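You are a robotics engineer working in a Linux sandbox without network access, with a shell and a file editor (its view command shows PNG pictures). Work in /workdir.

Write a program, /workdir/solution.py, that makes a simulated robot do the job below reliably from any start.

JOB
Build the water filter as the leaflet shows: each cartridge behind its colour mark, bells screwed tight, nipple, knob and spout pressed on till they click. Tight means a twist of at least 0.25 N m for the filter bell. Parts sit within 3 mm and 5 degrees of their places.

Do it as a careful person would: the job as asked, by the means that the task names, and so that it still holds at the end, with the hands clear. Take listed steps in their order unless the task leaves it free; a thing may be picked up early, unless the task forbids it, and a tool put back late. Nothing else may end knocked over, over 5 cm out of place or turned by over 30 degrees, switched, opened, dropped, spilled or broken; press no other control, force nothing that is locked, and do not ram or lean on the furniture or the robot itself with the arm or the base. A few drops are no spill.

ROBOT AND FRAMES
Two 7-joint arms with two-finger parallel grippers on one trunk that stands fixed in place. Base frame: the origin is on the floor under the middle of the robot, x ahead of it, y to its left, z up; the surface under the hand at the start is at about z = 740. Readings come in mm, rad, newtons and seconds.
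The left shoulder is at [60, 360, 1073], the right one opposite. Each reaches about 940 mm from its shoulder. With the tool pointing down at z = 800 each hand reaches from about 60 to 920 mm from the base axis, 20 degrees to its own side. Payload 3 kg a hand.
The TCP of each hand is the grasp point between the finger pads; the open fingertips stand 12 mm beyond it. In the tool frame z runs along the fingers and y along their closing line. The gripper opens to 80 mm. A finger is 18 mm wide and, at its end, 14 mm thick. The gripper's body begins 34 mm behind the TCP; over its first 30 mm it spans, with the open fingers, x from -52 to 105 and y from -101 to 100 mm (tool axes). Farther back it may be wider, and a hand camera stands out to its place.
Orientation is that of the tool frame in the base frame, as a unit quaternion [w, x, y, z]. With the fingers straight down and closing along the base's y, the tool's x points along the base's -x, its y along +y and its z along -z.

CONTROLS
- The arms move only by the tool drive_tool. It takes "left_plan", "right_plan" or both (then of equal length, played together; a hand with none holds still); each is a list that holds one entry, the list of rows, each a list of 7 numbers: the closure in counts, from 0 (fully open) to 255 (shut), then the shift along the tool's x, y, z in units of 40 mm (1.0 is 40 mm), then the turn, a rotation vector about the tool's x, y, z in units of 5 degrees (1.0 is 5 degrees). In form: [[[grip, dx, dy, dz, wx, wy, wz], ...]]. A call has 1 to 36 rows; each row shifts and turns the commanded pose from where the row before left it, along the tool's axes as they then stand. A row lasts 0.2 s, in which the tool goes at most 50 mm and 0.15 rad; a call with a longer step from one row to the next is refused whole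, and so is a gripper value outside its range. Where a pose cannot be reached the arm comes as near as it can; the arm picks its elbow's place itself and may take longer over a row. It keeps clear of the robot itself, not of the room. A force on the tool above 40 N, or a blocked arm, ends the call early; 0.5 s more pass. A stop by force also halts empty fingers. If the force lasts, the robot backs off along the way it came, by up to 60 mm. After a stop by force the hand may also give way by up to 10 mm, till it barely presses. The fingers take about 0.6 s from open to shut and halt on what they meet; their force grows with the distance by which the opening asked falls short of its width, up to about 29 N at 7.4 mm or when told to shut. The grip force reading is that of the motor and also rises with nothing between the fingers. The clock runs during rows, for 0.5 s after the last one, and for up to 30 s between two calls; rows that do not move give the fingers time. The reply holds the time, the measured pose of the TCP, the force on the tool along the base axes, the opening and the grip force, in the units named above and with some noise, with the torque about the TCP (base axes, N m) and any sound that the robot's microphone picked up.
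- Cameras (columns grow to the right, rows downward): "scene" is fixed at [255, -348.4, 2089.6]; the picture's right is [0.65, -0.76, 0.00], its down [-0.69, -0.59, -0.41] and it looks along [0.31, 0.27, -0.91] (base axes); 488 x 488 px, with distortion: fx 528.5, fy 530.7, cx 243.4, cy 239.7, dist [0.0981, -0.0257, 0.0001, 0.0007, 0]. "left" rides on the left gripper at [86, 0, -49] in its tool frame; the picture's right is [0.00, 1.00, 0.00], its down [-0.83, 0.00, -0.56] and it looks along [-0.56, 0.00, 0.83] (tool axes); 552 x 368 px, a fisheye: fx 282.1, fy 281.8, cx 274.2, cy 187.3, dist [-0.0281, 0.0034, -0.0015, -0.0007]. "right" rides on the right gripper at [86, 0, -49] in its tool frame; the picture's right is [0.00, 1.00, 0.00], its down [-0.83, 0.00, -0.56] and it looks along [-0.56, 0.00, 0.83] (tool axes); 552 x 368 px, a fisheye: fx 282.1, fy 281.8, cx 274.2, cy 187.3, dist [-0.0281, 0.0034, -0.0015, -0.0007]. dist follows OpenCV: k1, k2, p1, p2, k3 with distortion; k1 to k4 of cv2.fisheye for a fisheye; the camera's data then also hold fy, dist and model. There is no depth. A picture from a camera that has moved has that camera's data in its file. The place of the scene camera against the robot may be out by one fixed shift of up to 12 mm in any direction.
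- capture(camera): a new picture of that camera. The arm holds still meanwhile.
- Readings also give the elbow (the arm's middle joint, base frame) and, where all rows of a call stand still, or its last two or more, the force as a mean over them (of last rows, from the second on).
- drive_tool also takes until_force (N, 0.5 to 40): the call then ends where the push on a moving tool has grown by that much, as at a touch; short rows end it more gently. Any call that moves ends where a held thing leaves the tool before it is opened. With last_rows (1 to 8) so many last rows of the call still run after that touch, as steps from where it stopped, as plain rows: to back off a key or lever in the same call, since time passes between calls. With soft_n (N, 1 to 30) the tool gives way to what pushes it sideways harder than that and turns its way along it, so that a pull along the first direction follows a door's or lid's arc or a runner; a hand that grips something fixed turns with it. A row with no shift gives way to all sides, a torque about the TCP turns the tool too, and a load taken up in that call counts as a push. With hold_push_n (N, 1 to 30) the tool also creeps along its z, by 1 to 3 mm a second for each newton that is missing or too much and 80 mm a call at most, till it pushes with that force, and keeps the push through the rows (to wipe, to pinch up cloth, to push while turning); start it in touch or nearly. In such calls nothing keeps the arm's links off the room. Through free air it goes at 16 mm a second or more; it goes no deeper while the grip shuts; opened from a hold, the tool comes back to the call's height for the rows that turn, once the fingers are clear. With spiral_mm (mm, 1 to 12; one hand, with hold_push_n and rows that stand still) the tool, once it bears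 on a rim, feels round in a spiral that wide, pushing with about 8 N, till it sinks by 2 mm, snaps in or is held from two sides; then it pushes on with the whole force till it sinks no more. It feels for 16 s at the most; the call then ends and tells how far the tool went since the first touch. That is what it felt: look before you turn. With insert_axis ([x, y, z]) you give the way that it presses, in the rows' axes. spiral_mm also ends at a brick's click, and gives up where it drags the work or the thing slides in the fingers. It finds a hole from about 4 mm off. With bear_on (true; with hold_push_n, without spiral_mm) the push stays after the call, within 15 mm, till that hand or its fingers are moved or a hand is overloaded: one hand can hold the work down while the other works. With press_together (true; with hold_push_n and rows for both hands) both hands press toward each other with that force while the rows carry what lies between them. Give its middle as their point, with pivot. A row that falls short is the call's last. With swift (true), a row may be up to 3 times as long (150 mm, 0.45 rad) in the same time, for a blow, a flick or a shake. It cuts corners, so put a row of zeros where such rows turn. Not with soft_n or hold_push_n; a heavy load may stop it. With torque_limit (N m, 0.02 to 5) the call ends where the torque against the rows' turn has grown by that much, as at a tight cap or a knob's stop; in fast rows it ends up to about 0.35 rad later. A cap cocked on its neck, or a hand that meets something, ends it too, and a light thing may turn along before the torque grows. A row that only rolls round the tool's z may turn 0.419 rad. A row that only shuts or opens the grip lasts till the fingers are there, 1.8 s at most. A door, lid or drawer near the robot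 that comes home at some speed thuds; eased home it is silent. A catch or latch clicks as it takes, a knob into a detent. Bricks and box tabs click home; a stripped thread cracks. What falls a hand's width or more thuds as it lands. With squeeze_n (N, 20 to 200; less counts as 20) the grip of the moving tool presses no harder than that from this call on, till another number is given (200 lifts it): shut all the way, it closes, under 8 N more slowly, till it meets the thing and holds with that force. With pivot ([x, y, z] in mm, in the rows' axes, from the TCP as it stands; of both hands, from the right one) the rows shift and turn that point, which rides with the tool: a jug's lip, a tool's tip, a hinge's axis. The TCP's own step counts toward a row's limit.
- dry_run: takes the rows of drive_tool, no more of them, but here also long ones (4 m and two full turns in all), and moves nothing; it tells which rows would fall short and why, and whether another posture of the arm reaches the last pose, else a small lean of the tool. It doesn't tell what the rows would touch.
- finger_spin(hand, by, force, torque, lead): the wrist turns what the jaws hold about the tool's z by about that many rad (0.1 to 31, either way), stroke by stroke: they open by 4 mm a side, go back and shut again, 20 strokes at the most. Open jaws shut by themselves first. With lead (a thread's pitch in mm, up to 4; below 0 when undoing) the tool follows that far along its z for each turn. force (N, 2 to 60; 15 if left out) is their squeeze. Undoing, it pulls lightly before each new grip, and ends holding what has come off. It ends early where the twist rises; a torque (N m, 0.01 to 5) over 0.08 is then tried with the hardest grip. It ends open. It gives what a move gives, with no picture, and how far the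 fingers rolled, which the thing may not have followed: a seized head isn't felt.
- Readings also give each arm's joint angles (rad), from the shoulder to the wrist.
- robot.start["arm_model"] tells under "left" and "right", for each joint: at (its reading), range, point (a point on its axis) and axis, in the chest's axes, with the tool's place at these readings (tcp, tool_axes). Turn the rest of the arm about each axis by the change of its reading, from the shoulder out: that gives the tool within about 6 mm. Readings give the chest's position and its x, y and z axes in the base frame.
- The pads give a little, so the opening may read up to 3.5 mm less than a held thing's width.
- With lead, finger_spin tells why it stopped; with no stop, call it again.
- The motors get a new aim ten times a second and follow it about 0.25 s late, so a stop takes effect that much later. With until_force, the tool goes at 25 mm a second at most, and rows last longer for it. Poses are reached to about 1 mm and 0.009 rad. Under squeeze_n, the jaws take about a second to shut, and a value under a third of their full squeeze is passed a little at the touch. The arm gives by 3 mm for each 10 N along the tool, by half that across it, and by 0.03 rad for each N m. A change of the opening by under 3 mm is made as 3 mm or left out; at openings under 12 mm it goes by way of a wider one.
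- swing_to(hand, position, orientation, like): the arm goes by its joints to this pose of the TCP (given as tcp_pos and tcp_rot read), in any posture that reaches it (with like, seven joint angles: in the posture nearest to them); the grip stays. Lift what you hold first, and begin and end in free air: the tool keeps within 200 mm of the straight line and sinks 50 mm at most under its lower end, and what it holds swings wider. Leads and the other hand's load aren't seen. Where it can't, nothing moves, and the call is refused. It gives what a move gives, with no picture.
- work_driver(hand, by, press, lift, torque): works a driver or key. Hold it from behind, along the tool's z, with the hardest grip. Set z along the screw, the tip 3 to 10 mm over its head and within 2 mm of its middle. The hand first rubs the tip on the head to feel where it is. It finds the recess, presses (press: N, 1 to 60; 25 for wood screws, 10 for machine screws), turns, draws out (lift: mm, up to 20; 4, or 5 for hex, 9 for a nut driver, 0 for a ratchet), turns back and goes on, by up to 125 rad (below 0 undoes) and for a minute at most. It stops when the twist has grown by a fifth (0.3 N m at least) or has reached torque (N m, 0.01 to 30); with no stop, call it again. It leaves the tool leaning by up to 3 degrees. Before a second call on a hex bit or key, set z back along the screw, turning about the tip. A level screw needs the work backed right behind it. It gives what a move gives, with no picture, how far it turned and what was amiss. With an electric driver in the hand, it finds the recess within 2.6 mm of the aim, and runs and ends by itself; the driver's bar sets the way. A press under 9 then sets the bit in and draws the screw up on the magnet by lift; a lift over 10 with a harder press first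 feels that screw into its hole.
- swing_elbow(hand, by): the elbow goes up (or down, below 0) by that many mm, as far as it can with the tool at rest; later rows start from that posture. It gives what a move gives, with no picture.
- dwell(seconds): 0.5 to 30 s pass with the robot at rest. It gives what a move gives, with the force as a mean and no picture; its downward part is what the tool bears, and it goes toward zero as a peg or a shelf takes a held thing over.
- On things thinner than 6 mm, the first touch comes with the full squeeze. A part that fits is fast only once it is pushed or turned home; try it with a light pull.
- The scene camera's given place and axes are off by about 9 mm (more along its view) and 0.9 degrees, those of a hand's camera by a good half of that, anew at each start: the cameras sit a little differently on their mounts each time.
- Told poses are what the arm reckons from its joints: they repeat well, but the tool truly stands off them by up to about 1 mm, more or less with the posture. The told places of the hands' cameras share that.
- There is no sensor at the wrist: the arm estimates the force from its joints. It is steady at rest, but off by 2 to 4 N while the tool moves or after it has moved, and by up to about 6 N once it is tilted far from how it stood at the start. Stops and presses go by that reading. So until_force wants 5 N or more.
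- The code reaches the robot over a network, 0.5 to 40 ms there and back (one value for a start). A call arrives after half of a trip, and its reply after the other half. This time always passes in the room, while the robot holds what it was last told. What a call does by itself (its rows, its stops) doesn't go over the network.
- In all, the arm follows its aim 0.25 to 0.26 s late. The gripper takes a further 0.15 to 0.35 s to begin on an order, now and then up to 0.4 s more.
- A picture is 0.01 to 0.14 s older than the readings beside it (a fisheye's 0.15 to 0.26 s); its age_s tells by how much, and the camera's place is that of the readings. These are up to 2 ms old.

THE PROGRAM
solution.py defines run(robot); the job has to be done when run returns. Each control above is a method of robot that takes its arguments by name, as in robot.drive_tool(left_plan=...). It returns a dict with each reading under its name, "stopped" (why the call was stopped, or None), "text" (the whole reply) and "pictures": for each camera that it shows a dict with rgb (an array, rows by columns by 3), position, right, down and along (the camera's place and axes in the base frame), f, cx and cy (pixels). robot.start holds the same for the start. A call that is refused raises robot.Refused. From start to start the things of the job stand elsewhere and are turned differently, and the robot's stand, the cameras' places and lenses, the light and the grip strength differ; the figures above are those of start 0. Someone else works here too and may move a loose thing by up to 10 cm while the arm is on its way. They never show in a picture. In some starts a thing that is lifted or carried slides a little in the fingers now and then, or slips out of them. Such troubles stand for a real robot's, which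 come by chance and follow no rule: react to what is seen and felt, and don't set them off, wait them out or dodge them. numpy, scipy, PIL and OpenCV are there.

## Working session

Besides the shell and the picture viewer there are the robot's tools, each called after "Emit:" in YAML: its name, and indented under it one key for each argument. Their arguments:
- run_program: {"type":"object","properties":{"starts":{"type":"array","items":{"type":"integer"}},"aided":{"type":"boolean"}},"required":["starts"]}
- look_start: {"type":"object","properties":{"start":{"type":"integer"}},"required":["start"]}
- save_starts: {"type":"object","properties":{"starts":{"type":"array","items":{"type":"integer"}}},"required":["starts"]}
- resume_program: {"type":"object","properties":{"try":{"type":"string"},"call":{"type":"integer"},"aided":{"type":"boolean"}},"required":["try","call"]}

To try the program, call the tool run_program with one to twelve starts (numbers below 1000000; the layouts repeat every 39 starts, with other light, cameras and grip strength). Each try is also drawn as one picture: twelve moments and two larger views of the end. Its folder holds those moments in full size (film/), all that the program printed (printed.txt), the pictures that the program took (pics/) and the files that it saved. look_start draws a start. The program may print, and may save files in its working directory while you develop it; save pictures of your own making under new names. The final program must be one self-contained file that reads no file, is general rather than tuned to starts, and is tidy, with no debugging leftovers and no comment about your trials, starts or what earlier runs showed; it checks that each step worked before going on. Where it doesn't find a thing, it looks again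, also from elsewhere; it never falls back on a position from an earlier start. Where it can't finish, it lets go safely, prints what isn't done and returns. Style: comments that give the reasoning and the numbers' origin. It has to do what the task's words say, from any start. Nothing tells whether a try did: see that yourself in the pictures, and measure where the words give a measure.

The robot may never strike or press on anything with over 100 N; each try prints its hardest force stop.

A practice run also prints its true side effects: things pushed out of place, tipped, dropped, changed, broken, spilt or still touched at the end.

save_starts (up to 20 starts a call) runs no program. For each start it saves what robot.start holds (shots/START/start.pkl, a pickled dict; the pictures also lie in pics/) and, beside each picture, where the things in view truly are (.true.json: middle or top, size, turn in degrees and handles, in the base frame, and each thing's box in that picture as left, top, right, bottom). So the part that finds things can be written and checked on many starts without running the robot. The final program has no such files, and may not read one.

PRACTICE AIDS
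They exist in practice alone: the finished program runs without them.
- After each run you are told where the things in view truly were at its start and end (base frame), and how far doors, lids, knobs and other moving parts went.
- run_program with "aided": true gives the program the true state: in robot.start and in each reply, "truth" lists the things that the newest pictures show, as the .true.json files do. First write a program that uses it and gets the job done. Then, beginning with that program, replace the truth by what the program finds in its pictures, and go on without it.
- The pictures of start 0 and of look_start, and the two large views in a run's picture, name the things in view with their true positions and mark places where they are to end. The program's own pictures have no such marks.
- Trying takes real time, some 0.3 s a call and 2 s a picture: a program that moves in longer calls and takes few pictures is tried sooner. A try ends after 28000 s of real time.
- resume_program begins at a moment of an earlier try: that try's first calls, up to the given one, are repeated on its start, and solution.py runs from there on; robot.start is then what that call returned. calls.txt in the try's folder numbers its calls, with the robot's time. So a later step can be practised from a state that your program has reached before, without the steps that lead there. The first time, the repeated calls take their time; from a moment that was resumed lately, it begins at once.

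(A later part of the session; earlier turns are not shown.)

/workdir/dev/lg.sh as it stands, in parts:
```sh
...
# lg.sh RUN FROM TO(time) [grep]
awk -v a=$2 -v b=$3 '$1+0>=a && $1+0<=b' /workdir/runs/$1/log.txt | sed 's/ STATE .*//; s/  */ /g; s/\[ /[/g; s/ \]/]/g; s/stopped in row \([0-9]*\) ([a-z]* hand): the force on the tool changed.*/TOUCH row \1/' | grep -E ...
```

```bash
cd /workdir; for s in 1 2 13; do echo == $s; grep -E "fit (ring|cartridge)" runs/018_start$s/log.txt | sed 's/  */ /g; s/\[ /[/g; s/ \]/]/g; s/yaw [-0-9.]*//g' | awk '{z=$9+0} (z>770){print}' | cut -c1-150; done | head -70
```

```text
== 1
 58.1 fit ring v38 sc 0.88 [663.09 -113.43 927.58] lean [-0.31 -0.5]  vs exp [0.13 -0.07 2.] [0.4 0.26 -0.] | err [0.08 1.55 1.58] tilt 1 
 60.4 fit ring v40 sc 0.73 [662.58 -113.49 800.71] lean [0.57 -0.83]  vs exp [-0.02 -0.24 0.27] [0.22 0.83 0.] | err [-0.4 1.48 1.7] tilt 0 
 67.2 fit ring v46 sc 0.85 [663.4 -111.96 774.57] lean [-0.78 0.32]  vs exp [0.59 -0.1 0.57] [0.24 0.81 0.] | err [-0.62 1.05 0.57] tilt 0 
 86.8 fit ring v58 sc 0.90 [672.01 -26.97 929.3] lean [-0.31 -2.53]  vs exp [0.01 0.05 2.45] [2.39 1.5 0.] | err [0. 0.94 1.3] tilt 3 
 89.1 fit ring v60 sc 0.74 [673.28 -26.8 800.96] lean [-0.12 -0.63]  vs exp [0.19 0.28 -0.53] [0.45 0.13 0.] | err [0.28 1.17 0.96] tilt 1 
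 96.2 fit ring v66 sc 0.92 [672.34 -26.33 775.54] lean [-0.48 0.28]  vs exp [0.46 0.27 1.54] [0.23 0.51 -0.] | err [-0.68 1.68 1.54] tilt 0 
 115.0 fit ring v78 sc 0.85 [683.15 59.34 926.59] lean [3.49 -0.74]  vs exp [1.43 1.06 1.35] [-0.52 3.54 -0.] | err [1.27 0.31 0.58] tilt 4 
 117.9 fit ring v80 sc 0.66 [678.97 58.76 794.88] lean [0.86 -0.11]  vs exp [-1.84 -0.18 -5.28] [-0.03 1.01 -0.] | err [2. -0.25 -0.12] tilt 2 
 124.7 fit ring v86 sc 0.84 [680.6 59.86 780.34] lean [-0.34 0.3]  vs exp [0.14 -0.43 6.34] [0.26 0.37 0.] | err [-0.41 0.87 -1.66] tilt 16 
 134.3 fit ring v92 sc 0.97 [680.95 59.55 775.87] lean [0.54 -0.12]  vs exp [-0.31 0.14 1.87] [-0.07 -0.55 0.] | err [-1.04 1.55 1.87] tilt 0 
 153.1 fit cartridge v104 sc 0.80 [665.9 -110.61 924.98] lean [-0.45 0.89]  vs exp [-0.68 0.36 -1.02] [-0.5 -0.68 -0.] | err [0.52 1.14 -0.03] tilt 1 
 155.1 fit cartridge v106 sc 0.76 [665.74 -111.29 811.8] lean [0.03 0.27]  vs exp [-0.06 0.1 0.31] [0.02 -0.15 0.] | err [0.77 0.94 0.8] tilt 1 
 163.5 fit cartridge v112 sc 0.77 [664.72 -111.91 774.7] lean [0.12 -0.12]  vs exp [0.01 0.27 0.7] [-0.11 -0.13 0.] | err [-0.18 0.99 0.7] tilt 0 
 181.5 fit cartridge v124 sc 0.74 [673.48 -24.9 926.] lean [0.4 0.79]  vs exp [0.64 0.42 1.5] [-0.52 -0.1 -0.] | err [0.81 0.76 -0.] tilt 1 
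 183.7 fit cartridge v126 sc 0.65 [672.57 -24.66 810.16] lean [0.65 -0.15]  vs exp [-0.46 0.21 1.15] [-0.01 0.52 -0.] | err [0.11 1.22 1.16] tilt 0 
 191.8 fit cartridge v132 sc 0.76 [672.8 -26.4 774.02] lean [0.35 -0.33]  vs exp [-0.02 0.12 0.02] [-0.3 -0.38 0.] | err [0.09 1.32 0.02] tilt 0 
 208.9 fit cartridge v144 sc 0.64 [681.77 59.89 927.73] lean [0.97 0.65]  vs exp [-0.41 0.26 1.83] [-0.47 0.37 0.] | err [-0.42 1.43 1.72] tilt 1 
 211.0 fit cartridge v146 sc 0.70 [681.36 59.83 811.26] lean [0.52 0.27]  vs exp [-0.19 0.26 0.44] [-0.15 0.23 0.] | err [-0.2 1.05 2.26] tilt 1 
 219.0 fit cartridge v152 sc 0.80 [680.68 59.16 774.69] lean [0.04 0.06]  vs exp [-0.03 0.27 0.69] [0.06 -0.03 0.] | err [-0.28 1.21 0.69] tilt 0 
== 2
 58.7 fit ring v38 sc 0.82 [693.17 -63.6 921.04] lean [9.64 -3.77]  vs exp [-2.07 -0.08 -4.34] [-2.18 9.93 -0.] | err [1.5 -1.74 -0.99] tilt 11 
 60.9 fit ring v40 sc 0.78 [691.62 -63.34 801.04] lean [0.64 0.11]  vs exp [-1.97 0.51 0.26] [-0.26 0.35 0.] | err [-0.36 0.66 0.04] tilt 1 
 67.5 fit ring v46 sc 0.95 [694.02 -64.49 776.19] lean [0.02 0.18]  vs exp [0. -0.19 2.19] [0.18 -0.02 -0.] | err [-2.98 0.52 2.19] tilt 0 
 85.9 fit ring v58 sc 0.91 [689.76 19.82 926.13] lean [-0.17 -0.59]  vs exp [-0.61 -0.42 0.99] [0.69 0.2 0.] | err [-1.25 0.8 1.13] tilt 1 
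 88.1 fit ring v60 sc 0.70 [690.45 20.36 800.78] lean [-0.12 0.]  vs exp [-0.18 -0.34 0.4] [0.02 -0.01 0.] | err [-2.56 0.36 0.78] tilt 0 
 95.4 fit ring v66 sc 0.65 [693.5 21.83 787.02] lean [1.71 -0.72]  vs exp [-0.35 -0.05 13.02] [-0.77 -1.69 0.] | err [-2.44 0.8 5.02] tilt 17 
 104.5 fit ring v72 sc 0.90 [692.98 21.67 774.45] lean [-0.54 0.4]  vs exp [0.59 -0.03 0.45] [0.42 0.53 -0.] | err [-1.04 -0.32 0.45] tilt 0 
 122.7 fit ring v84 sc 0.87 [690.56 104.71 925.64] lean [1.21 1.49]  vs exp [1.58 0.54 1.62] [-1.74 0.27 0.] | err [-0.4 -1.24 -0.36] tilt 1 
 124.8 fit ring v86 sc 0.62 [689.51 105.64 799.65] lean [0.54 0.04]  vs exp [-0.43 0.12 0.07] [-0.12 0.3 -0.] | err [-0.48 -1.36 0.65] tilt 1 
 129.5 fit ring v90 sc 0.87 [691.66 108.67 925.18] lean [-0.26 -0.22]  vs exp [-0.8 0.24 0.3] [0.12 -0.03 0.] | err [-1.35 -0.34 0.18] tilt 1 
 131.6 fit ring v92 sc 0.66 [692.21 108.38 800.48] lean [-0.25 -0.29]  vs exp [0.12 0.38 -0.] [0.06 0.04 -0.] | err [-0.8 0.37 0.48] tilt 1 
 138.2 fit ring v98 sc 0.92 [691.89 107.61 776.23] lean [-0.54 0.24]  vs exp [0.23 -0.1 2.23] [0.25 0.54 -0.] | err [-2.12 0.62 2.23] tilt 0 
 157.8 fit cartridge v110 sc 0.80 [695.02 -65.17 924.04] lean [-0.46 0.36]  vs exp [-0.2 0.14 -0.86] [-0.19 -0.51 0.] | err [-1.37 0.14 0.04] tilt 0 
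 159.7 fit cartridge v112 sc 0.80 [694.26 -64.83 809.26] lean [-0.23 0.25]  vs exp [-0.41 -0.43 -0.68] [-0.22 -0.28 0.] | err [-0.94 0.38 0.26] tilt 1
 168.1 fit cartridge v118 sc 0.80 [695.26 -64.18 774.01] lean [-0.04 0.29]  vs exp [-0.19 -0.17 0.01] [0.29 0.03 0.] | err [-0.78 0.07 0.01] tilt 0 
 186.5 fit cartridge v130 sc 0.80 [690.78 20.45 923.98] lean [-0.42 0.25]  vs exp [-0.27 -0.09 -1.52] [-0.33 -0.21 0.] | err [-0.57 -0.34 -0.03] tilt 
 188.4 fit cartridge v132 sc 0.76 [692.2 21.26 811.19] lean [-0.73 -0.17]  vs exp [0.51 0.24 0.21] [0.07 -0.2 -0.] | err [-1.42 0.12 0.19] tilt 1 
 196.6 fit cartridge v138 sc 0.73 [693.52 21.73 773.99] lean [0.38 0.03]  vs exp [-0.19 -0.21 -0.01] [0.02 -0.38 0.] | err [-1.16 -0.24 -0.01] tilt 0 
 214.6 fit cartridge v150 sc 0.82 [687.4 106.91 924.01] lean [-0.64 0.35]  vs exp [-1.1 0.3 -1.68] [-0.13 -0.29 0.] | err [-1.13 0.21 0.01] tilt 0 
 216.6 fit cartridge v152 sc 0.81 [690.58 106.76 810.81] lean [-0.45 0.17]  vs exp [0.18 -0.05 0.19] [-0.04 -0.25 0.] | err [-0.8 -0.1 -0.19] tilt 1 
 224.7 fit cartridge v158 sc 0.85 [691.83 107.95 773.8] lean [0.19 0.06]  vs exp [-0.03 0.08 -0.2] [0.06 -0.19 0.] | err [-1.01 0. -0.21] tilt 0 
== 13
 58.4 fit ring v38 sc 0.83 [786.85 -70.21 926.99] lean [0.76 -0.28]  vs exp [1.15 -0.98 2.44] [-0.25 0.98 -0.] | err [-0.12 -0.22 0.99] tilt 1 
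 60.6 fit ring v40 sc 0.73 [785.4 -69.73 799.4] lean [-0.13 -0.31]  vs exp [0.14 -0.11 -0.11] [0.24 0.03 0.] | err [0.39 -0.75 0.4] tilt 0 
 67.5 fit ring v46 sc 0.81 [785.61 -68.84 775.39] lean [0.08 -0.09]  vs exp [0.33 0.4 1.39] [-0.1 -0.08 0.] | err [-0.39 0.16 1.39] tilt 0 
 86.3 fit ring v58 sc 0.88 [784.9 16.31 925.28] lean [-0.12 -0.03]  vs exp [1.19 -0.43 0.13] [0.21 0.12 0.] | err [-0.1 0.31 1.28] tilt 0 
 88.5 fit ring v60 sc 0.74 [785.04 17.11 800.26] lean [-0.29 0.08]  vs exp [0.25 -0.44 0.1] [0.04 -0.31 -0.] | err [0.03 0.12 1.26] tilt 0 
 95.6 fit ring v66 sc 0.63 [785.68 18.32 783.17] lean [2.78 -0.51]  vs exp [-0.27 -0.14 9.17] [-0.56 -2.77 0.] | err [-0.22 0.3 2.16] tilt 12 
 105.3 fit ring v72 sc 0.92 [785.23 18.57 774.55] lean [-0.39 0.41]  vs exp [0.39 -0.35 0.55] [0.42 0.39 -0.] | err [0.22 -0.42 0.55] tilt 0 
 123.5 fit ring v84 sc 0.88 [785.5 104.06 927.35] lean [0.15 0.58]  vs exp [1.41 1.01 0.25] [-0.36 0.1 -0.] | err [-0.5 0.08 0.35] tilt 1 
 125.7 fit ring v86 sc 0.72 [785.04 103.62 801.34] lean [-0.07 0.05]  vs exp [0.23 0.24 0.14] [0.01 -0.13 0.] | err [0.04 -0.37 1.34] tilt 0 
 132.4 fit ring v92 sc 0.79 [784.27 103.12 782.06] lean [2.62 -1.85]  vs exp [-0.18 0.24 8.06] [-1.89 -2.59 -0.01] | err [0.36 -0.94 2.06] tilt 12 
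 142.1 fit ring v98 sc 0.92 [783.39 103.68 774.67] lean [-0.03 0.2]  vs exp [0.32 -0.08 0.67] [0.21 0.03 -0.] | err [-0.61 -0.31 0.67] tilt 0 
 160.8 fit cartridge v110 sc 0.89 [786.03 -69.37 924.81] lean [-0.25 0.39]  vs exp [0.06 -0.13 -0.87] [-0.06 -0.52 0.] | err [-0.18 -0.04 -0.19] tilt 
 162.7 fit cartridge v112 sc 0.87 [786.22 -73.66 811.01] lean [0.35 0.27]  vs exp [-0.63 -0.08 -0.1] [-0.05 0.25 0.] | err [0.51 -0.43 0.01] tilt 1 
 171.1 fit cartridge v118 sc 0.84 [786.38 -68.87 774.47] lean [-0.58 0.48]  vs exp [0.03 0.2 0.47] [0.49 0.57 -0.] | err [-0.11 -0.48 0.47] tilt 0 
 189.0 fit cartridge v130 sc 0.93 [783.16 18.41 926.66] lean [-0.08 -0.41]  vs exp [-1.49 1.1 2.2] [0.45 0.52 -0.] | err [0.09 0.07 0.65] tilt 1 
 191.1 fit cartridge v132 sc 0.82 [784.74 16.93 810.02] lean [-0.21 0.31]  vs exp [-0.25 -0.46 0.17] [-0.01 0.18 -0.] | err [0.57 -0.82 1.02] tilt 1 
 199.2 fit cartridge v138 sc 0.81 [785.04 17.15 773.29] lean [0.54 -0.16]  vs exp [0. 0.26 -0.71] [-0.17 -0.53 0.] | err [-0.51 0.02 -0.71] tilt 0 
 216.8 fit cartridge v150 sc 0.77 [781.34 104.78 926.78] lean [0.12 -0.69]  vs exp [-1.53 1.06 1.54] [0.62 0.93 0.] | err [-0.55 0.2 1.77] tilt 1 
 218.9 fit cartridge v152 sc 0.88 [783.21 103.13 810.06] lean [-0.26 0.21]  vs exp [-0.45 0.17 0.69] [0.07 0.26 0.] | err [-0. 0.31 2.06] tilt 1 
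 227.0 fit cartridge v158 sc 0.79 [783.5 102.99 774.62] lean [-0.04 0.08]  vs exp [0.15 0.49 0.62] [0.08 0.04 -0.] | err [-0.54 0.06 0.62] tilt 0 
```

```bash
cd /workdir/dev && wc -l p*.py && cat p1_head.py p2_shapes.py p3_vision.py
```

```text
   72 p1_head.py
   95 p2_shapes.py
  196 p3_vision.py
   72 p4_kit.py
  133 p5_hand.py
  357 p6_job.py
   68 p9_debug.py
  993 total
"""Builds the water filter: seal rings, cartridges, bells, then nipple, knob and spout.

Things are found with the hand cameras, by laying the outline of each part's known shape
over the edges in the picture. Lengths are in mm, angles in degrees, poses are 4 x 4 matrices.
"""
import re
from collections import namedtuple
from dataclasses import dataclass, field, replace
from functools import cached_property

import cv2
import numpy as np
from scipy.spatial.transform import Rotation


# ---------------------------------------------------------------- geometry

def frame(origin=(0, 0, 0), axes=np.eye(3)):
    pose = np.eye(4)
    pose[:3, :3], pose[:3, 3] = axes, origin
    return pose


def turn(rotvec):
    return Rotation.from_rotvec(rotvec, degrees=True).as_matrix()


def upright(x, y, z, yaw=0.0):
    return frame((x, y, z), turn([0, 0, yaw]))


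def apply(pose, points):
    return np.asarray(points, float) @ pose[:3, :3].T + pose[:3, 3]


def inverse(pose):
    return frame(-pose[:3, :3].T @ pose[:3, 3], pose[:3, :3].T)


def nudge(pose, twist, pivot):
    """The pose shifted by twist[:3] and turned by twist[3:] about the point pivot."""
    return frame(pivot + twist[:3], turn(twist[3:])) @ frame(-np.asarray(pivot)) @ pose


def rotvec_of(pose):
    return Rotation.from_matrix(pose[:3, :3]).as_rotvec(degrees=True)


def at_height(pose, z):
    return frame((pose[0, 3], pose[1, 3], z), pose[:3, :3])


def raised(pose, rise):
    return frame((0, 0, rise)) @ pose


def lean_of(pose):
    return np.degrees(np.arccos(np.clip(pose[2, 2], -1, 1)))


def yaw_of(pose):
    return np.degrees(np.arctan2(pose[1, 0], pose[0, 0]))


def unit(v):
    return v / (np.linalg.norm(v, axis=-1, keepdims=True) + 1e-9)


def gap(a, b):
    """Distance between two points as seen from above."""
    return float(np.hypot(a[0] - b[0], a[1] - b[1]))


# ---------------------------------------------------------------- shapes

# An upright cylinder of a part. The letters in `edges` tell which of its edges show well:
# s its two sides, f the near half of its foot, n and b the near and the back half of its top
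# rim; with o it is opaque and hides what lies behind it.
Drum = namedtuple("Drum", "r low high edges x y", defaults=(0.0, 0.0))
# A spot of colour at height z, r from the axis (x, y) on the side that faces the camera.
Spot = namedtuple("Spot", "colour r z x y", defaults=(0.0, 0.0))
TUBE_R = 5.0


@dataclass
class Shape:
    """A part about the middle of its foot: drums, straight edges, the middle line of a bent
    tube, and spots of colour that tell it from things of a like outline."""
    drums: list
    spots: list = field(default_factory=list)
    lines: list = field(default_factory=list)
    tube: list = field(default_factory=list)

    def outline(self, eye):
        """Points on the edges that show from `eye` (own frame), and the edges' directions."""
        spacing = np.linalg.norm(eye) / 90      # about 3 px
        pieces = [segment(a, b, spacing) for a, b in self.lines]
        for d in self.drums:
            facing = np.arctan2(eye[1] - d.y, eye[0] - d.x)
            side = np.arccos(min(1.0, d.r / (gap(eye, (d.x, d.y)) + 1e-9)))
            if "s" in d.edges and side > 0.3:
                for a in (facing - side, facing + side):
                    x, y = d.x + d.r * np.cos(a), d.y + d.r * np.sin(a)
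                    pieces.append(segment((x, y, d.low), (x, y, d.high), spacing))
            if "f" in d.edges:
                pieces.append(arc(d, d.low, facing, side, spacing))
            if "n" in d.edges:
                pieces.append(arc(d, d.high, facing, side, spacing))
            if "b" in d.edges and eye[2] > d.high:
                pieces.append(arc(d, d.high, facing + np.pi, np.pi - side, spacing))
        for a, b in zip(self.tube, self.tube[1:]):
            middle, along = segment(a, b, 1.5 * spacing)
            across = np.cross(along, unit(middle - eye))
            clear = np.linalg.norm(across, axis=1) > 0.4    # a tube seen end on has no sides
            pieces += [((middle + s * TUBE_R * unit(across))[clear], along[clear]) for s in (-1, 1)]
        points, along = (np.vstack(column) for column in zip(*pieces))
        seen = ~self.hides(points, eye, -0.4)    # shrunk, so that it does not hide its own edges
        return points[seen], along[seen]

    def posts(self, pose):
        """The shape as upright posts for the hand to stay clear of: rows of x, y, top, radius."""
        tops = [(d.x, d.y, d.high, d.r) for d in self.drums] + [(x, y, z + TUBE_R, TUBE_R) for x, y, z in self.tube]
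        return np.c_[apply(pose, np.array(tops)[:, :3]), np.array(tops)[:, 3]]

    def solid(self, margin, at=(0, 0, 0)):
        """The shape, shifted and grown, as something that hides but has no edges to go by."""
        x, y, z = at
        return Shape([Drum(d.r + margin, d.low + z - margin, d.high + z + margin, "o", d.x + x, d.y + y)
                      for d in self.drums], tube=[np.add(p, at) for p in self.tube])

    def hides(self, points, eye, margin):
        """Which of the points lie behind this shape, grown by `margin` (all in its own frame)."""
        ray = eye - points
        rise = np.where(np.abs(ray[:, 2]) < 1e-6, 1e-6, ray[:, 2])
        hidden = np.zeros(len(points), bool)
        for d in self.drums:
            if "o" in d.edges:
                ends = (np.array([[d.low - margin], [d.high + margin]]) - points[:, 2]) / rise
                first, last = np.maximum(ends.min(0), 0), np.minimum(ends.max(0), 1)
                to_axis = np.array([d.x, d.y]) - points[:, :2]
                t = (to_axis * ray[:, :2]).sum(1) / ((ray[:, :2] ** 2).sum(1) + 1e-9)
                miss = to_axis - np.clip(t, first, last)[:, None] * ray[:, :2]
                hidden |= (first < last) & (np.linalg.norm(miss, axis=1) < d.r + margin)
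        for a, b in zip(self.tube, self.tube[1:]):
            for centre in segment(a, b, 4.0)[0]:
                t = np.clip(((centre - points) * ray).sum(1) / (ray ** 2).sum(1), 0, 1)
                hidden |= np.linalg.norm(points + t[:, None] * ray - centre, axis=1) < TUBE_R + margin
        return hidden


def fractions(length, spacing):
    n = int(np.ceil(length / spacing))
    return (np.arange(n) + 0.5) / max(n, 1)


def segment(a, b, spacing):
    a, b = np.array(a, float), np.array(b, float)
    t = fractions(np.linalg.norm(b - a), spacing)
    return a + t[:, None] * (b - a), np.tile(unit(b - a), (len(t), 1))


def arc(drum, z, middle, half, spacing):
    a = middle + half * (2 * fractions(2 * half * drum.r, spacing) - 1)
    c, s = np.cos(a), np.sin(a)
    return (np.stack([drum.x + drum.r * c, drum.y + drum.r * s, z + 0 * a], 1),
            np.stack([-s, c, 0 * a], 1))


# ---------------------------------------------------------------- vision

# Colours go by the ratios of their channels, wide enough for any colour cast, and by their
# brightness, where 1 is that of the palest tenth of the picture.
COLOURS = {
    "blue": lambda r, g, b: (b > 1.45 * r + 0.03) & (b > 1.1 * g),
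    "brass": lambda r, g, b: (b < 0.6 * r) & (g > 0.45 * r) & (g < 1.15 * r),
    "orange": lambda r, g, b: (b < 0.55 * r) & (g < 0.8 * r),
    "white": lambda r, g, b: (g > 0.42) & (b > 0.6 * r) & (np.maximum(g, b) < 1.25 * r),
    "black": lambda r, g, b: (g < 0.42) & (b > 0.5 * r - 0.03) & (np.maximum(g, b) < 1.35 * r + 0.03),
    "dark": lambda r, g, b: (g < 0.68) & (np.maximum(g, b) < 1.22 * r + 0.03),
}

Edges = namedtuple("Edges", "view points found normals weights")
Sighting = namedtuple("Sighting", "pose score")


class View:
    """One picture of a hand's fisheye camera, with the hand's state at that moment."""

    def __init__(self, picture, tool, opening, mount):
        self.rgb = cv2.GaussianBlur(picture["rgb"].astype(np.float32), (0, 0), 0.7)
        axes = Rotation.from_matrix(np.array([picture[k] for k in ("right", "down", "along")]).T)
        self.told = frame(picture["position"], axes.as_matrix())
        self.focal = np.array([picture["f"], picture["fy"]])
        self.centre = np.array([picture["cx"], picture["cy"]])
        self.bend = [*picture["dist"][::-1], 1.0]
        self.tool, self.opening = tool, opening
        self.in_front = []      # (shape, pose) of things that may hide what is looked for
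        self.set_mount(mount)

    def set_mount(self, mount):
        """`mount` is the camera's true pose in the frame of its told one."""
        self.camera = self.told @ mount
        self.eye = self.camera[:3, 3]
        # Usable: inside the lens circle and off the fingers. A finger is its tip (18 x 14 mm)
        # and the link that flares out from it toward the gripper's body.
        self.usable = np.zeros(self.rgb.shape[:2], np.uint8)
        cv2.circle(self.usable, tuple(int(c) for c in self.centre), 290, 1, -1)
        self.usable[:3] = self.usable[-3:] = self.usable[:, :3] = self.usable[:, -3:] = 0
        for side in (-1, 1):
            for section in (((-1, 13), (15, 13), (18, -8), (-1, -8)), ((6, -6), (18, -2), (48, -34), (22, -34))):
                corners = [(x, side * (self.opening / 2 + y), z) for x in (-10, 10) for y, z in section]
                hull = cv2.convexHull(np.int32(np.round(self.project(apply(self.tool, corners)))))
                cv2.fillConvexPoly(self.usable, hull, 0)

    def project(self, points):
        p = (points - self.eye) @ self.camera[:3, :3]
        off = np.hypot(p[..., 0], p[..., 1]) + 1e-9
        angle = np.arctan2(off, p[..., 2])
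        return p[..., :2] * (angle * np.polyval(self.bend, angle ** 2) / off)[..., None] * self.focal + self.centre

    def pixels(self, points):
        """Row and column indices of the points; those outside land on the unusable border."""
        uv = np.rint(self.project(points)).astype(int)
        return np.clip(uv[..., 1], 0, len(self.rgb) - 1), np.clip(uv[..., 0], 0, self.rgb.shape[1] - 1)

    @cached_property
    def tones(self):
        return self.rgb / np.percentile(self.rgb[self.usable > 0].mean(1), 90)

    @cached_property
    def directions(self):
        """For each pixel, the doubled angle of the colour's gradient as a complex number. Its
        size nears 1 on any edge with a step of over a tenth of the brightness there."""
        gx, gy = (cv2.Sobel(self.rgb, cv2.CV_32F, *d, scale=1 / 8) for d in ((1, 0), (0, 1)))
        xx, yy, xy = (cv2.GaussianBlur((a * b).sum(2), (0, 0), 0.6) for a, b in ((gx, gx), (gy, gy), (gx, gy)))
        floor = (1.5 + 0.05 * self.rgb.mean(2)) ** 2
        return (xx - yy + 2j * xy) / (xx + yy + floor)

    def outline(self, shape, pose):
        """The shape's outline: points in its own frame, and their normals in the picture."""
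        points, along = shape.outline(apply(inverse(pose), self.eye))
        world = apply(pose, points)
        seen = np.ones(len(points), bool)
        for other, place in self.in_front:
            if other is not shape:
                back = inverse(place)
                seen &= ~other.solid(1.5).hides(apply(back, world), apply(back, self.eye), 0.5)
        tangent = unit(self.project(world + 0.1 * along @ pose[:3, :3].T) - self.project(world))
        return points[seen], np.stack([-tangent[seen, 1], tangent[seen, 0]], 1)

    def scores(self, shape, pose, shifts):
        """For each shift of the pose, how well the picture's edges run along the outline (0 to 1).
        An outline that is mostly out of view scores low."""
        points, normals = self.outline(shape, pose)
        at = self.pixels(apply(pose, points) + np.asarray(shifts)[:, None])
        usable = self.usable[at]
        agree = (self.directions[at] * (normals[:, 0] - 1j * normals[:, 1]) ** 2).real
        return (agree * usable).sum(1) / np.maximum(usable.sum(1), max(0.5 * len(points), 12))

    def score(self, shape, pose):
        return float(self.scores(shape, pose, [(0, 0, 0)])[0])

    def coloured(self, shape, pose, shifts):
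        """For each shift of the pose: do most of the shape's spots in view have their colour?"""
        right, seen = np.zeros((2, len(shifts)))
        for spot in shape.spots:
            axis = apply(pose, (spot.x, spot.y, spot.z)) + shifts
            toward = self.eye - axis
            at = self.pixels(axis + spot.r * unit(toward - np.outer(toward @ pose[:3, 2], pose[:3, 2])))
            right += COLOURS[spot.colour](*self.tones[at].T) * self.usable[at]
            seen += self.usable[at]
        return right >= 0.7 * np.maximum(seen, min(1, len(shape.spots)))

    def grid(self, point, *ranges):
        """Shifts within the given ranges of x, y and z, about 1.3 px apart as seen at the point."""
        step = 1.3 * np.linalg.norm(point - self.eye) / self.focal[0]
        ticks = [np.arange(np.ceil(low / step), high / step + 0.01) * step for low, high in ranges]
        return np.stack(np.meshgrid(*ticks), -1).reshape(-1, 3)

    def scan(self, shape, poses, shifts):
        """Sightings of the shape at any of the poses under any of the shifts, the best first."""
        hits = []
        for pose in poses:
            likely = shifts[self.coloured(shape, pose, shifts)]
            # The outline changes little within 40 mm, so one serves each tile of that size.
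            tiles, member = np.unique(np.rint(likely / 40) * 40, axis=0, return_inverse=True)
            for i, tile in enumerate(tiles):
                inside = likely[member.ravel() == i]
                scores = self.scores(shape, frame(tile) @ pose, inside - tile)
                hits.append(Sighting(frame(inside[scores.argmax()]) @ pose, float(scores.max())))
        best = []
        for hit in sorted(hits, key=lambda h: -h.score):
            if all(gap(hit.pose[:3, 3], b.pose[:3, 3]) > 25 for b in best):
                best.append(hit)
        return best

    def search(self, shape, guess, reach, turns=(0,), rises=(0,)):
        """Scans within `reach` of the guess, turned about the vertical and raised as listed."""
        poses = [nudge(guess, np.array([0, 0, rise, 0, 0, angle]), guess[:3, 3]) for angle in turns for rise in rises]
        return self.scan(shape, poses, self.grid(guess[:3, 3], (-reach, reach), (-reach, reach), (0, 0)))

    def match(self, shape, pose, span):
        """Finds, across each point of the outline, the edge that lies within `span` px."""
        points, normals = self.outline(shape, pose)
        world = apply(pose, points)
        keep = self.usable[self.pixels(world)] > 0
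        if not keep.any():
            return Edges(self, points[keep], normals[keep], normals[keep], np.zeros(0))
        points, normals, uv = points[keep], normals[keep], self.project(world[keep])
        steps = np.arange(-span - 0.75, span + 0.76, 0.25)
        profile = 0
        for aside in (-1, 0, 1):
            at = uv[:, None] + steps[:, None] * normals[:, None] + aside * normals[:, None, ::-1] * [1, -1]
            profile = profile + cv2.remap(self.rgb, np.float32(at), None, cv2.INTER_CUBIC) / 3
        slope = np.linalg.norm(profile[:, 4:] - profile[:, :-4], axis=2)
        before, peak, after, steps = slope[:, :-2], slope[:, 1:-1], slope[:, 2:], steps[3:-3]
        strength = peak / (1.5 + 0.05 * profile.mean((1, 2)))[:, None]
        merit = np.sqrt(strength) * np.exp(-0.5 * (steps / span) ** 2) * (peak >= before) * (peak > after)
        pick = np.arange(len(uv)), merit.argmax(1)
        vertex = (before - after)[pick] / np.minimum((before - 2 * peak + after)[pick], -1e-6)
        offset = steps[pick[1]] + 0.125 * np.clip(vertex, -1, 1)
        weights = np.clip(strength[pick] / 2 - 0.2, 0, 1) * (merit[pick] > 0)
        return Edges(self, points, uv + offset[:, None] * normals, normals, weights)


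def fit(views, shape, pose, slack, pivot=(0, 0, 0), expected=None):
    """Refines a pose on the edges of all the views, and scores it in the last of them. `slack`
    tells how far the shape's point `pivot` may plausibly lie off the expected pose (by default
    the given one) along the shape's x, y and z, and how far it may be turned about them."""
    expected = pose if expected is None else expected
    for span in (3, 2, 1.5):
        pose = solve([view.match(shape, pose, span) for view in views], pose, expected, slack, pivot, span)[0]
    return Sighting(pose, views[-1].score(shape, pose))


def solve(matches, pose, expected, slack, pivot, span, mount=None):
    """Gauss-Newton on the distances (px) between outline and edges, with Cauchy weights against
    stray edges. If a camera mount is given, it is solved for as well. Returns pose and mount."""
    sigma = np.r_[np.maximum(slack, 1e-3), (10, 10, 10, 1, 1, 1) if mount is not None else np.full(6, 1e-3)]
    prior = np.kron(np.eye(4), expected[:3, :3].T) / sigma[:, None]
    for scale in np.array([3, 1.5, 1, 1]) * max(0.35, span / 5):
        centre = apply(pose, pivot)
        drift = np.r_[centre - apply(expected, pivot), rotvec_of(pose @ inverse(expected)), np.zeros(6)]
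        rows, errors = [prior], [prior @ drift]
        for view, points, found, normals, weights in matches:
            world = apply(pose, points)
            uv = view.project(world)
            error = ((uv - found) * normals).sum(1)
            slope = np.stack([((view.project(world + 0.01 * e) - uv) * normals).sum(1) * 100 for e in np.eye(3)], 1)
            axes = view.camera[:3, :3]
            row = np.hstack([slope, np.radians(np.cross(world - centre, slope)),
                             -slope @ axes, -np.radians(np.cross(world - view.eye, slope)) @ axes])
            trust = weights / np.sqrt(1 + (error / scale) ** 2)
            rows.append(row * trust[:, None])
            errors.append(error * trust)
        step = -np.linalg.lstsq(np.vstack(rows), np.concatenate(errors), rcond=None)[0]
        pose = nudge(pose, step[:6], centre)
        if mount is not None:
            mount = mount @ frame(step[6:9], turn(step[9:]))
            for edges in matches:
                edges.view.set_mount(mount)
    return pose, mount
```

```bash
cd /workdir/dev && cat p4_kit.py p5_hand.py
```

```text
# ---------------------------------------------------------------- the kit
# The sizes are the kit's own, measured off its parts. The base's frame lies on the table under
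# its middle, x along the row of necks from IN to OUT, y toward its back.

TABLE = 740.0
DECK = 34.0     # the base's top face
THREAD = 45.0   # a bell's foot where it comes to rest on the neck's thread
NECKS = [(-86, 24), (0, 24), (86, 24)]
INLET, VALVE, OUTLET = (-112.3, -42.9), (43.1, -42.9), (112.3, -42.9)
MARKS = [(x - 30, -65, 19) for x, _ in NECKS]   # the colour marks on the front label

BASE = Shape(
    drums=[Drum(*d, *at) for at in NECKS for d in ((23.3, DECK, 48, "sfbo"), (19.6, 48, 48, "nb"), (6.5, 48, 56, "so"))]
    + [Drum(*d, *at) for at in (INLET, OUTLET) for d in ((10.8, DECK, 48, "sfbo"), (6, 48, 48, "nb"))]
    + [Drum(9.8, DECK, 40.8, "sfbo", *VALVE), Drum(3.8, 41, 51, "so", *VALVE)],
    spots=[Spot("blue", 9, 40, *INLET), Spot("blue", 9, 40, *OUTLET), Spot("blue", 8, 38, *VALVE)],
    lines=[((-129, y, DECK), (129, y, DECK)) for y in (-64.9, 62.9)]
    + [((x, -60, DECK), (x, 58, DECK)) for x in (-133.7, 133.7)])

# The two rails that the rings lie across, about the middle of a ring.
RAILS = Shape([], lines=[((-45, y, 0), (45, y, 0)) for y in (-17.5, -12.5, 12.5, 17.5)])


@dataclass(eq=False)
class Part:
    name: str
    shape: Shape
    count: int
    rest: float         # its foot above the table, in the tray
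    entry: float        # its foot above the table where it meets the rim of its place
    seat: float         # its foot above the table once it is home
    hold: float         # the fingertips' lowest point above its foot
    width: float        # the opening that the jaws read on it
    opening: float      # the opening that leaves room round it and beside its neighbours
    tilt: float = 0.0   # the least lean of the hand toward the robot
    sag: float = 0.0    # how far it leans toward its own x, in the tray
    turns: range = range(1)     # the headings to search, for a part that is not round

    def resting(self, x, y, heading):
        return upright(x, y, TABLE + self.rest, heading) @ frame(axes=turn([0, self.sag, 0]))


def cartridge(colour):
    shape = Shape([Drum(17.9, 0, 96.6, "sfbo"), Drum(7.3, 96.6, 96.6, "nb")],
                  [Spot(colour, 18, z) for z in (20, 40, 60, 80)])
    return Part(f"{colour} cartridge", shape, 1, rest=4, entry=58, seat=DECK, hold=69, width=35.4, opening=56)


def swan_neck():
    """The spout's middle line: up the stem, round two bends, down to the mouth (along +x)."""
    quarter = np.radians(np.linspace(0, 90, 7))
    return ([(0, 0, 36.4)] + [(30.9 * (1 - np.cos(a)), 0, 108.5 + 30.9 * np.sin(a)) for a in quarter]
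            + [(43.9 + 18.3 * np.sin(a), 0, 121.1 + 18.3 * np.cos(a)) for a in quarter] + [(62.2, 0, 103)])


RING = Part("seal ring", Shape([Drum(28.6, 0.2, 3.8, "sfb"), Drum(25.2, 0.2, 0.2, "b"), Drum(25.2, 3.8, 3.8, "n")],
                               [Spot("dark", 27.5, 3), Spot("dark", -26, 3)]),
            3, rest=12, entry=48, seat=DECK, hold=-1.5, width=5.3, opening=20, tilt=12)
CARTRIDGES = {colour: cartridge(colour) for colour in ("white", "black", "orange")}
BELL = Part("bell", Shape([Drum(28.8, 0, 16.5, "sfo"), Drum(26.4, 16.5, 16.5, "n"), Drum(26, 16, 95, "o"),
                           Drum(28.6, 95, 116.6, "sfbo"), Drum(18, 116, 122, "o")],
                          [Spot("blue", 28.8, 8), Spot("blue", 28.6, 106), Spot("blue", 0, 121)]),
            3, rest=4, entry=48, seat=38, hold=98, width=57.5, opening=72)
NIPPLE = Part("nipple", Shape([Drum(9.9, 12.2, 28.5, "sfbo"), Drum(5.2, 28.5, 49.5, "so"), Drum(4.3, 49.5, 49.5, "b")],
                              [Spot("brass", 9.9, 24), Spot("brass", 5, 38)]),
              1, rest=6, entry=48, seat=36, hold=29.5, width=9.5, opening=36, tilt=25)
KNOB = Part("knob", Shape([Drum(13.3, 0, 21.1, "sfbo")], [Spot("blue", 13, 10), Spot("blue", 0, 21)]),
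            1, rest=4, entry=53, seat=40, hold=3.5, width=26.4, opening=48, tilt=15)
SPOUT = Part("spout", Shape([Drum(9.9, 13.4, 36.4, "sfbo")], [Spot("dark", 12, 5)], tube=swan_neck()),
             1, rest=5, entry=48, seat=36, hold=94.5, width=9.5, opening=36, sag=2.5, turns=range(-30, 31, 3))


# ---------------------------------------------------------------- hands

class Trouble(Exception):
    """Something went amiss that a fresh attempt may cure."""


def aiming(heading, tilt):
    """Tool axes with the fingers closing level, across `heading`, and leaning out along it."""
    return turn([0, 0, heading]) @ turn([0, -tilt, 0]) @ np.diag([-1.0, 1.0, -1.0])


def grasp_at(height, tilt, heading=0.0, aside=0.0):
    """The tool's pose in a part's frame that sets the pads astride the part's axis, with the
    fingertips' lowest corner at `height`. The 17 mm pads have their middle 2.9 mm beyond the TCP."""
    drop = 9.1 * np.cos(np.radians(tilt)) + 9 * np.sin(np.radians(tilt))
    return frame((0, aside, height + drop), aiming(heading, tilt)) @ frame((0, 0, -2.9))


def headroom(tool, opening, posts):
    """How far the hand, coming down to this pose, stays from the nearest of the posts."""
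    half = opening / 2
    boxes = [((-25, -101, -45), (25, 101, -34)), ((-32, -101, -105), (32, 101, -45)),     # body
             ((-53, -17, -88), (-32, 17, -42)), ((32, -22, -90), (112, 22, -48))]         # camera and its mount
    for s in (-1, 1):
        boxes += [((-9, s * half, -8), (9, s * (half + 16), 12)), ((-9, s * half, -34), (9, s * (half + 40), -18))]
    points = apply(tool, np.vstack([
        np.stack(np.meshgrid(*(np.linspace(a, b, int(abs(b - a) / 10) + 2) for a, b in zip(*box))), -1).reshape(-1, 3)
        for box in boxes]))
    beside = np.linalg.norm(points[:, None, :2] - posts[:, :2], axis=2) - posts[:, 3]
    return np.maximum(beside, points[:, None, 2] - posts[:, 2]).min()


class Hand:
    """One arm with its gripper and camera. Rows act on the commanded pose, so that is tracked
    as `aim`, beside the measured `pose`."""

    def __init__(self, robot, side):
        self.robot, self.side = robot, side
        self.outward = 1 if side == "left" else -1
        self.shoulder = np.array([60, 360 * self.outward, 1073])
        self.mount = np.eye(4)
        self.closure = 0
        self.clicked = False
        self.note(robot.start)
        self.aim = self.pose

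    def note(self, reply):
        w, *xyz = reply[f"{self.side}_tcp_rot"]
        self.pose = frame(reply[f"{self.side}_tcp_pos"], Rotation.from_quat([*xyz, w]).as_matrix())
        self.opening = reply[f"{self.side}_opening"]
        self.push = reply.get(f"{self.side}_mean force", reply[f"{self.side}_wrist_force"])[2]
        self.clicked |= bool(re.search(r"heard:.*(snap|click)", reply["text"]))
        return reply

    def still(self, count):
        return [[self.closure, 0, 0, 0, 0, 0, 0]] * count

    def rows_to(self, goal, step):
        """Rows of at most `step` mm and 8 degrees (a row may turn 8.6) from the aim to the goal."""
        way = inverse(self.aim) @ goal
        shift, spin = way[:3, 3], rotvec_of(way)
        count = int(max(1, np.ceil(np.linalg.norm(shift) / step - 1e-6), np.ceil(np.linalg.norm(spin) / 8)))
        self.aim = goal
        return [[self.closure, *(turn(-spin * i / count) @ shift / count / 40).tolist(), *(spin / count / 5).tolist()]
                for i in range(count)]

    def drive(self, rows, **options):
        """Plays the rows. Returns why they were stopped, or None."""
        for i in range(0, len(rows), 36):
            reply = self.note(self.robot.drive_tool(**{f"{self.side}_plan": [rows[i:i + 36]]}, **options))
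            if reply["stopped"]:
                self.aim = self.pose
                return reply["stopped"]
        return None

    def move(self, *goals, step=45):
        """Moves through free air. The arm lags by a good row, so a still row after each leg
        keeps it from cutting the corner, and two at the end bring it to rest for a picture."""
        rows = [row for goal in goals for row in self.rows_to(goal, step) + self.still(1)]
        stopped = self.drive(rows + self.still(1))
        if stopped:
            raise Trouble(f"the {self.side} hand was {stopped}")
        if np.linalg.norm(self.pose[:3, 3] - self.aim[:3, 3]) > 4:
            self.aim = self.pose
            raise Trouble(f"the {self.side} hand fell short of its goal")

    def travel(self, goal, height):
        """Goes to the goal, with the TCP at `height` or above on the way across."""
        legs = [at_height(pose, height) for pose in (self.aim, goal) if pose[2, 3] < height - 1]
        self.move(*legs, goal)

    def lower(self, goal, force=8, step=5):
        """Goes down to the goal, or till the push has grown by `force`. True if it touched."""
        touched = self.drive(self.rows_to(goal, step) + self.still(2), until_force=force) is not None
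        if touched:
            self.aim = at_height(goal, self.pose[2, 3])
        return touched

    def shortfall(self):
        """The joints stop up to a millimetre beside their aim, and much the same on the next
        short move down. Adding this to the goal makes up for it."""
        return (self.aim[:3, 3] - self.pose[:3, 3]) * (1, 1, 0)

    def grip(self, opening, squeeze=200):
        self.closure = round(255 * (1 - opening / 80))
        self.drive(self.still(1), squeeze_n=squeeze)

    def holds(self, part):
        """The pads give, so the opening may read up to 3.5 mm under a held thing's width."""
        return self.closure == 255 and abs(self.opening - part.width) < min(3.5, part.width / 2)

    def look(self):
        return View(self.robot.capture(camera=self.side)["pictures"][self.side], self.pose, self.opening, self.mount)

    def park(self):
        """Up and back over its own tray, out of the other arm's way."""
        goal = frame((480, 380 * self.outward, 1060), aiming(0, 0))
        if not np.allclose(self.aim, goal):
            self.travel(goal, 980)

    def heading_to(self, point):
        return np.degrees(np.arctan2(*(point - self.shoulder)[1::-1]))

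    def tilt_to_reach(self, point, heights):
        """The least lean that lets the TCP stand over the point at all these heights. The wrist
        lies 207 mm behind the TCP and 88 mm toward the shoulder, and keeps 8 mm short of the
        719 mm that the stretched arm spans."""
        tilts = np.radians(np.arange(35))[:, None]
        out = gap(point, self.shoulder) - 88 * np.cos(tilts) - 207 * np.sin(tilts)
        up = np.array(heights) + 207 * np.cos(tilts) - 88 * np.sin(tilts) - self.shoulder[2]
        return int((np.hypot(out, up).max(1) > 711).sum())
```

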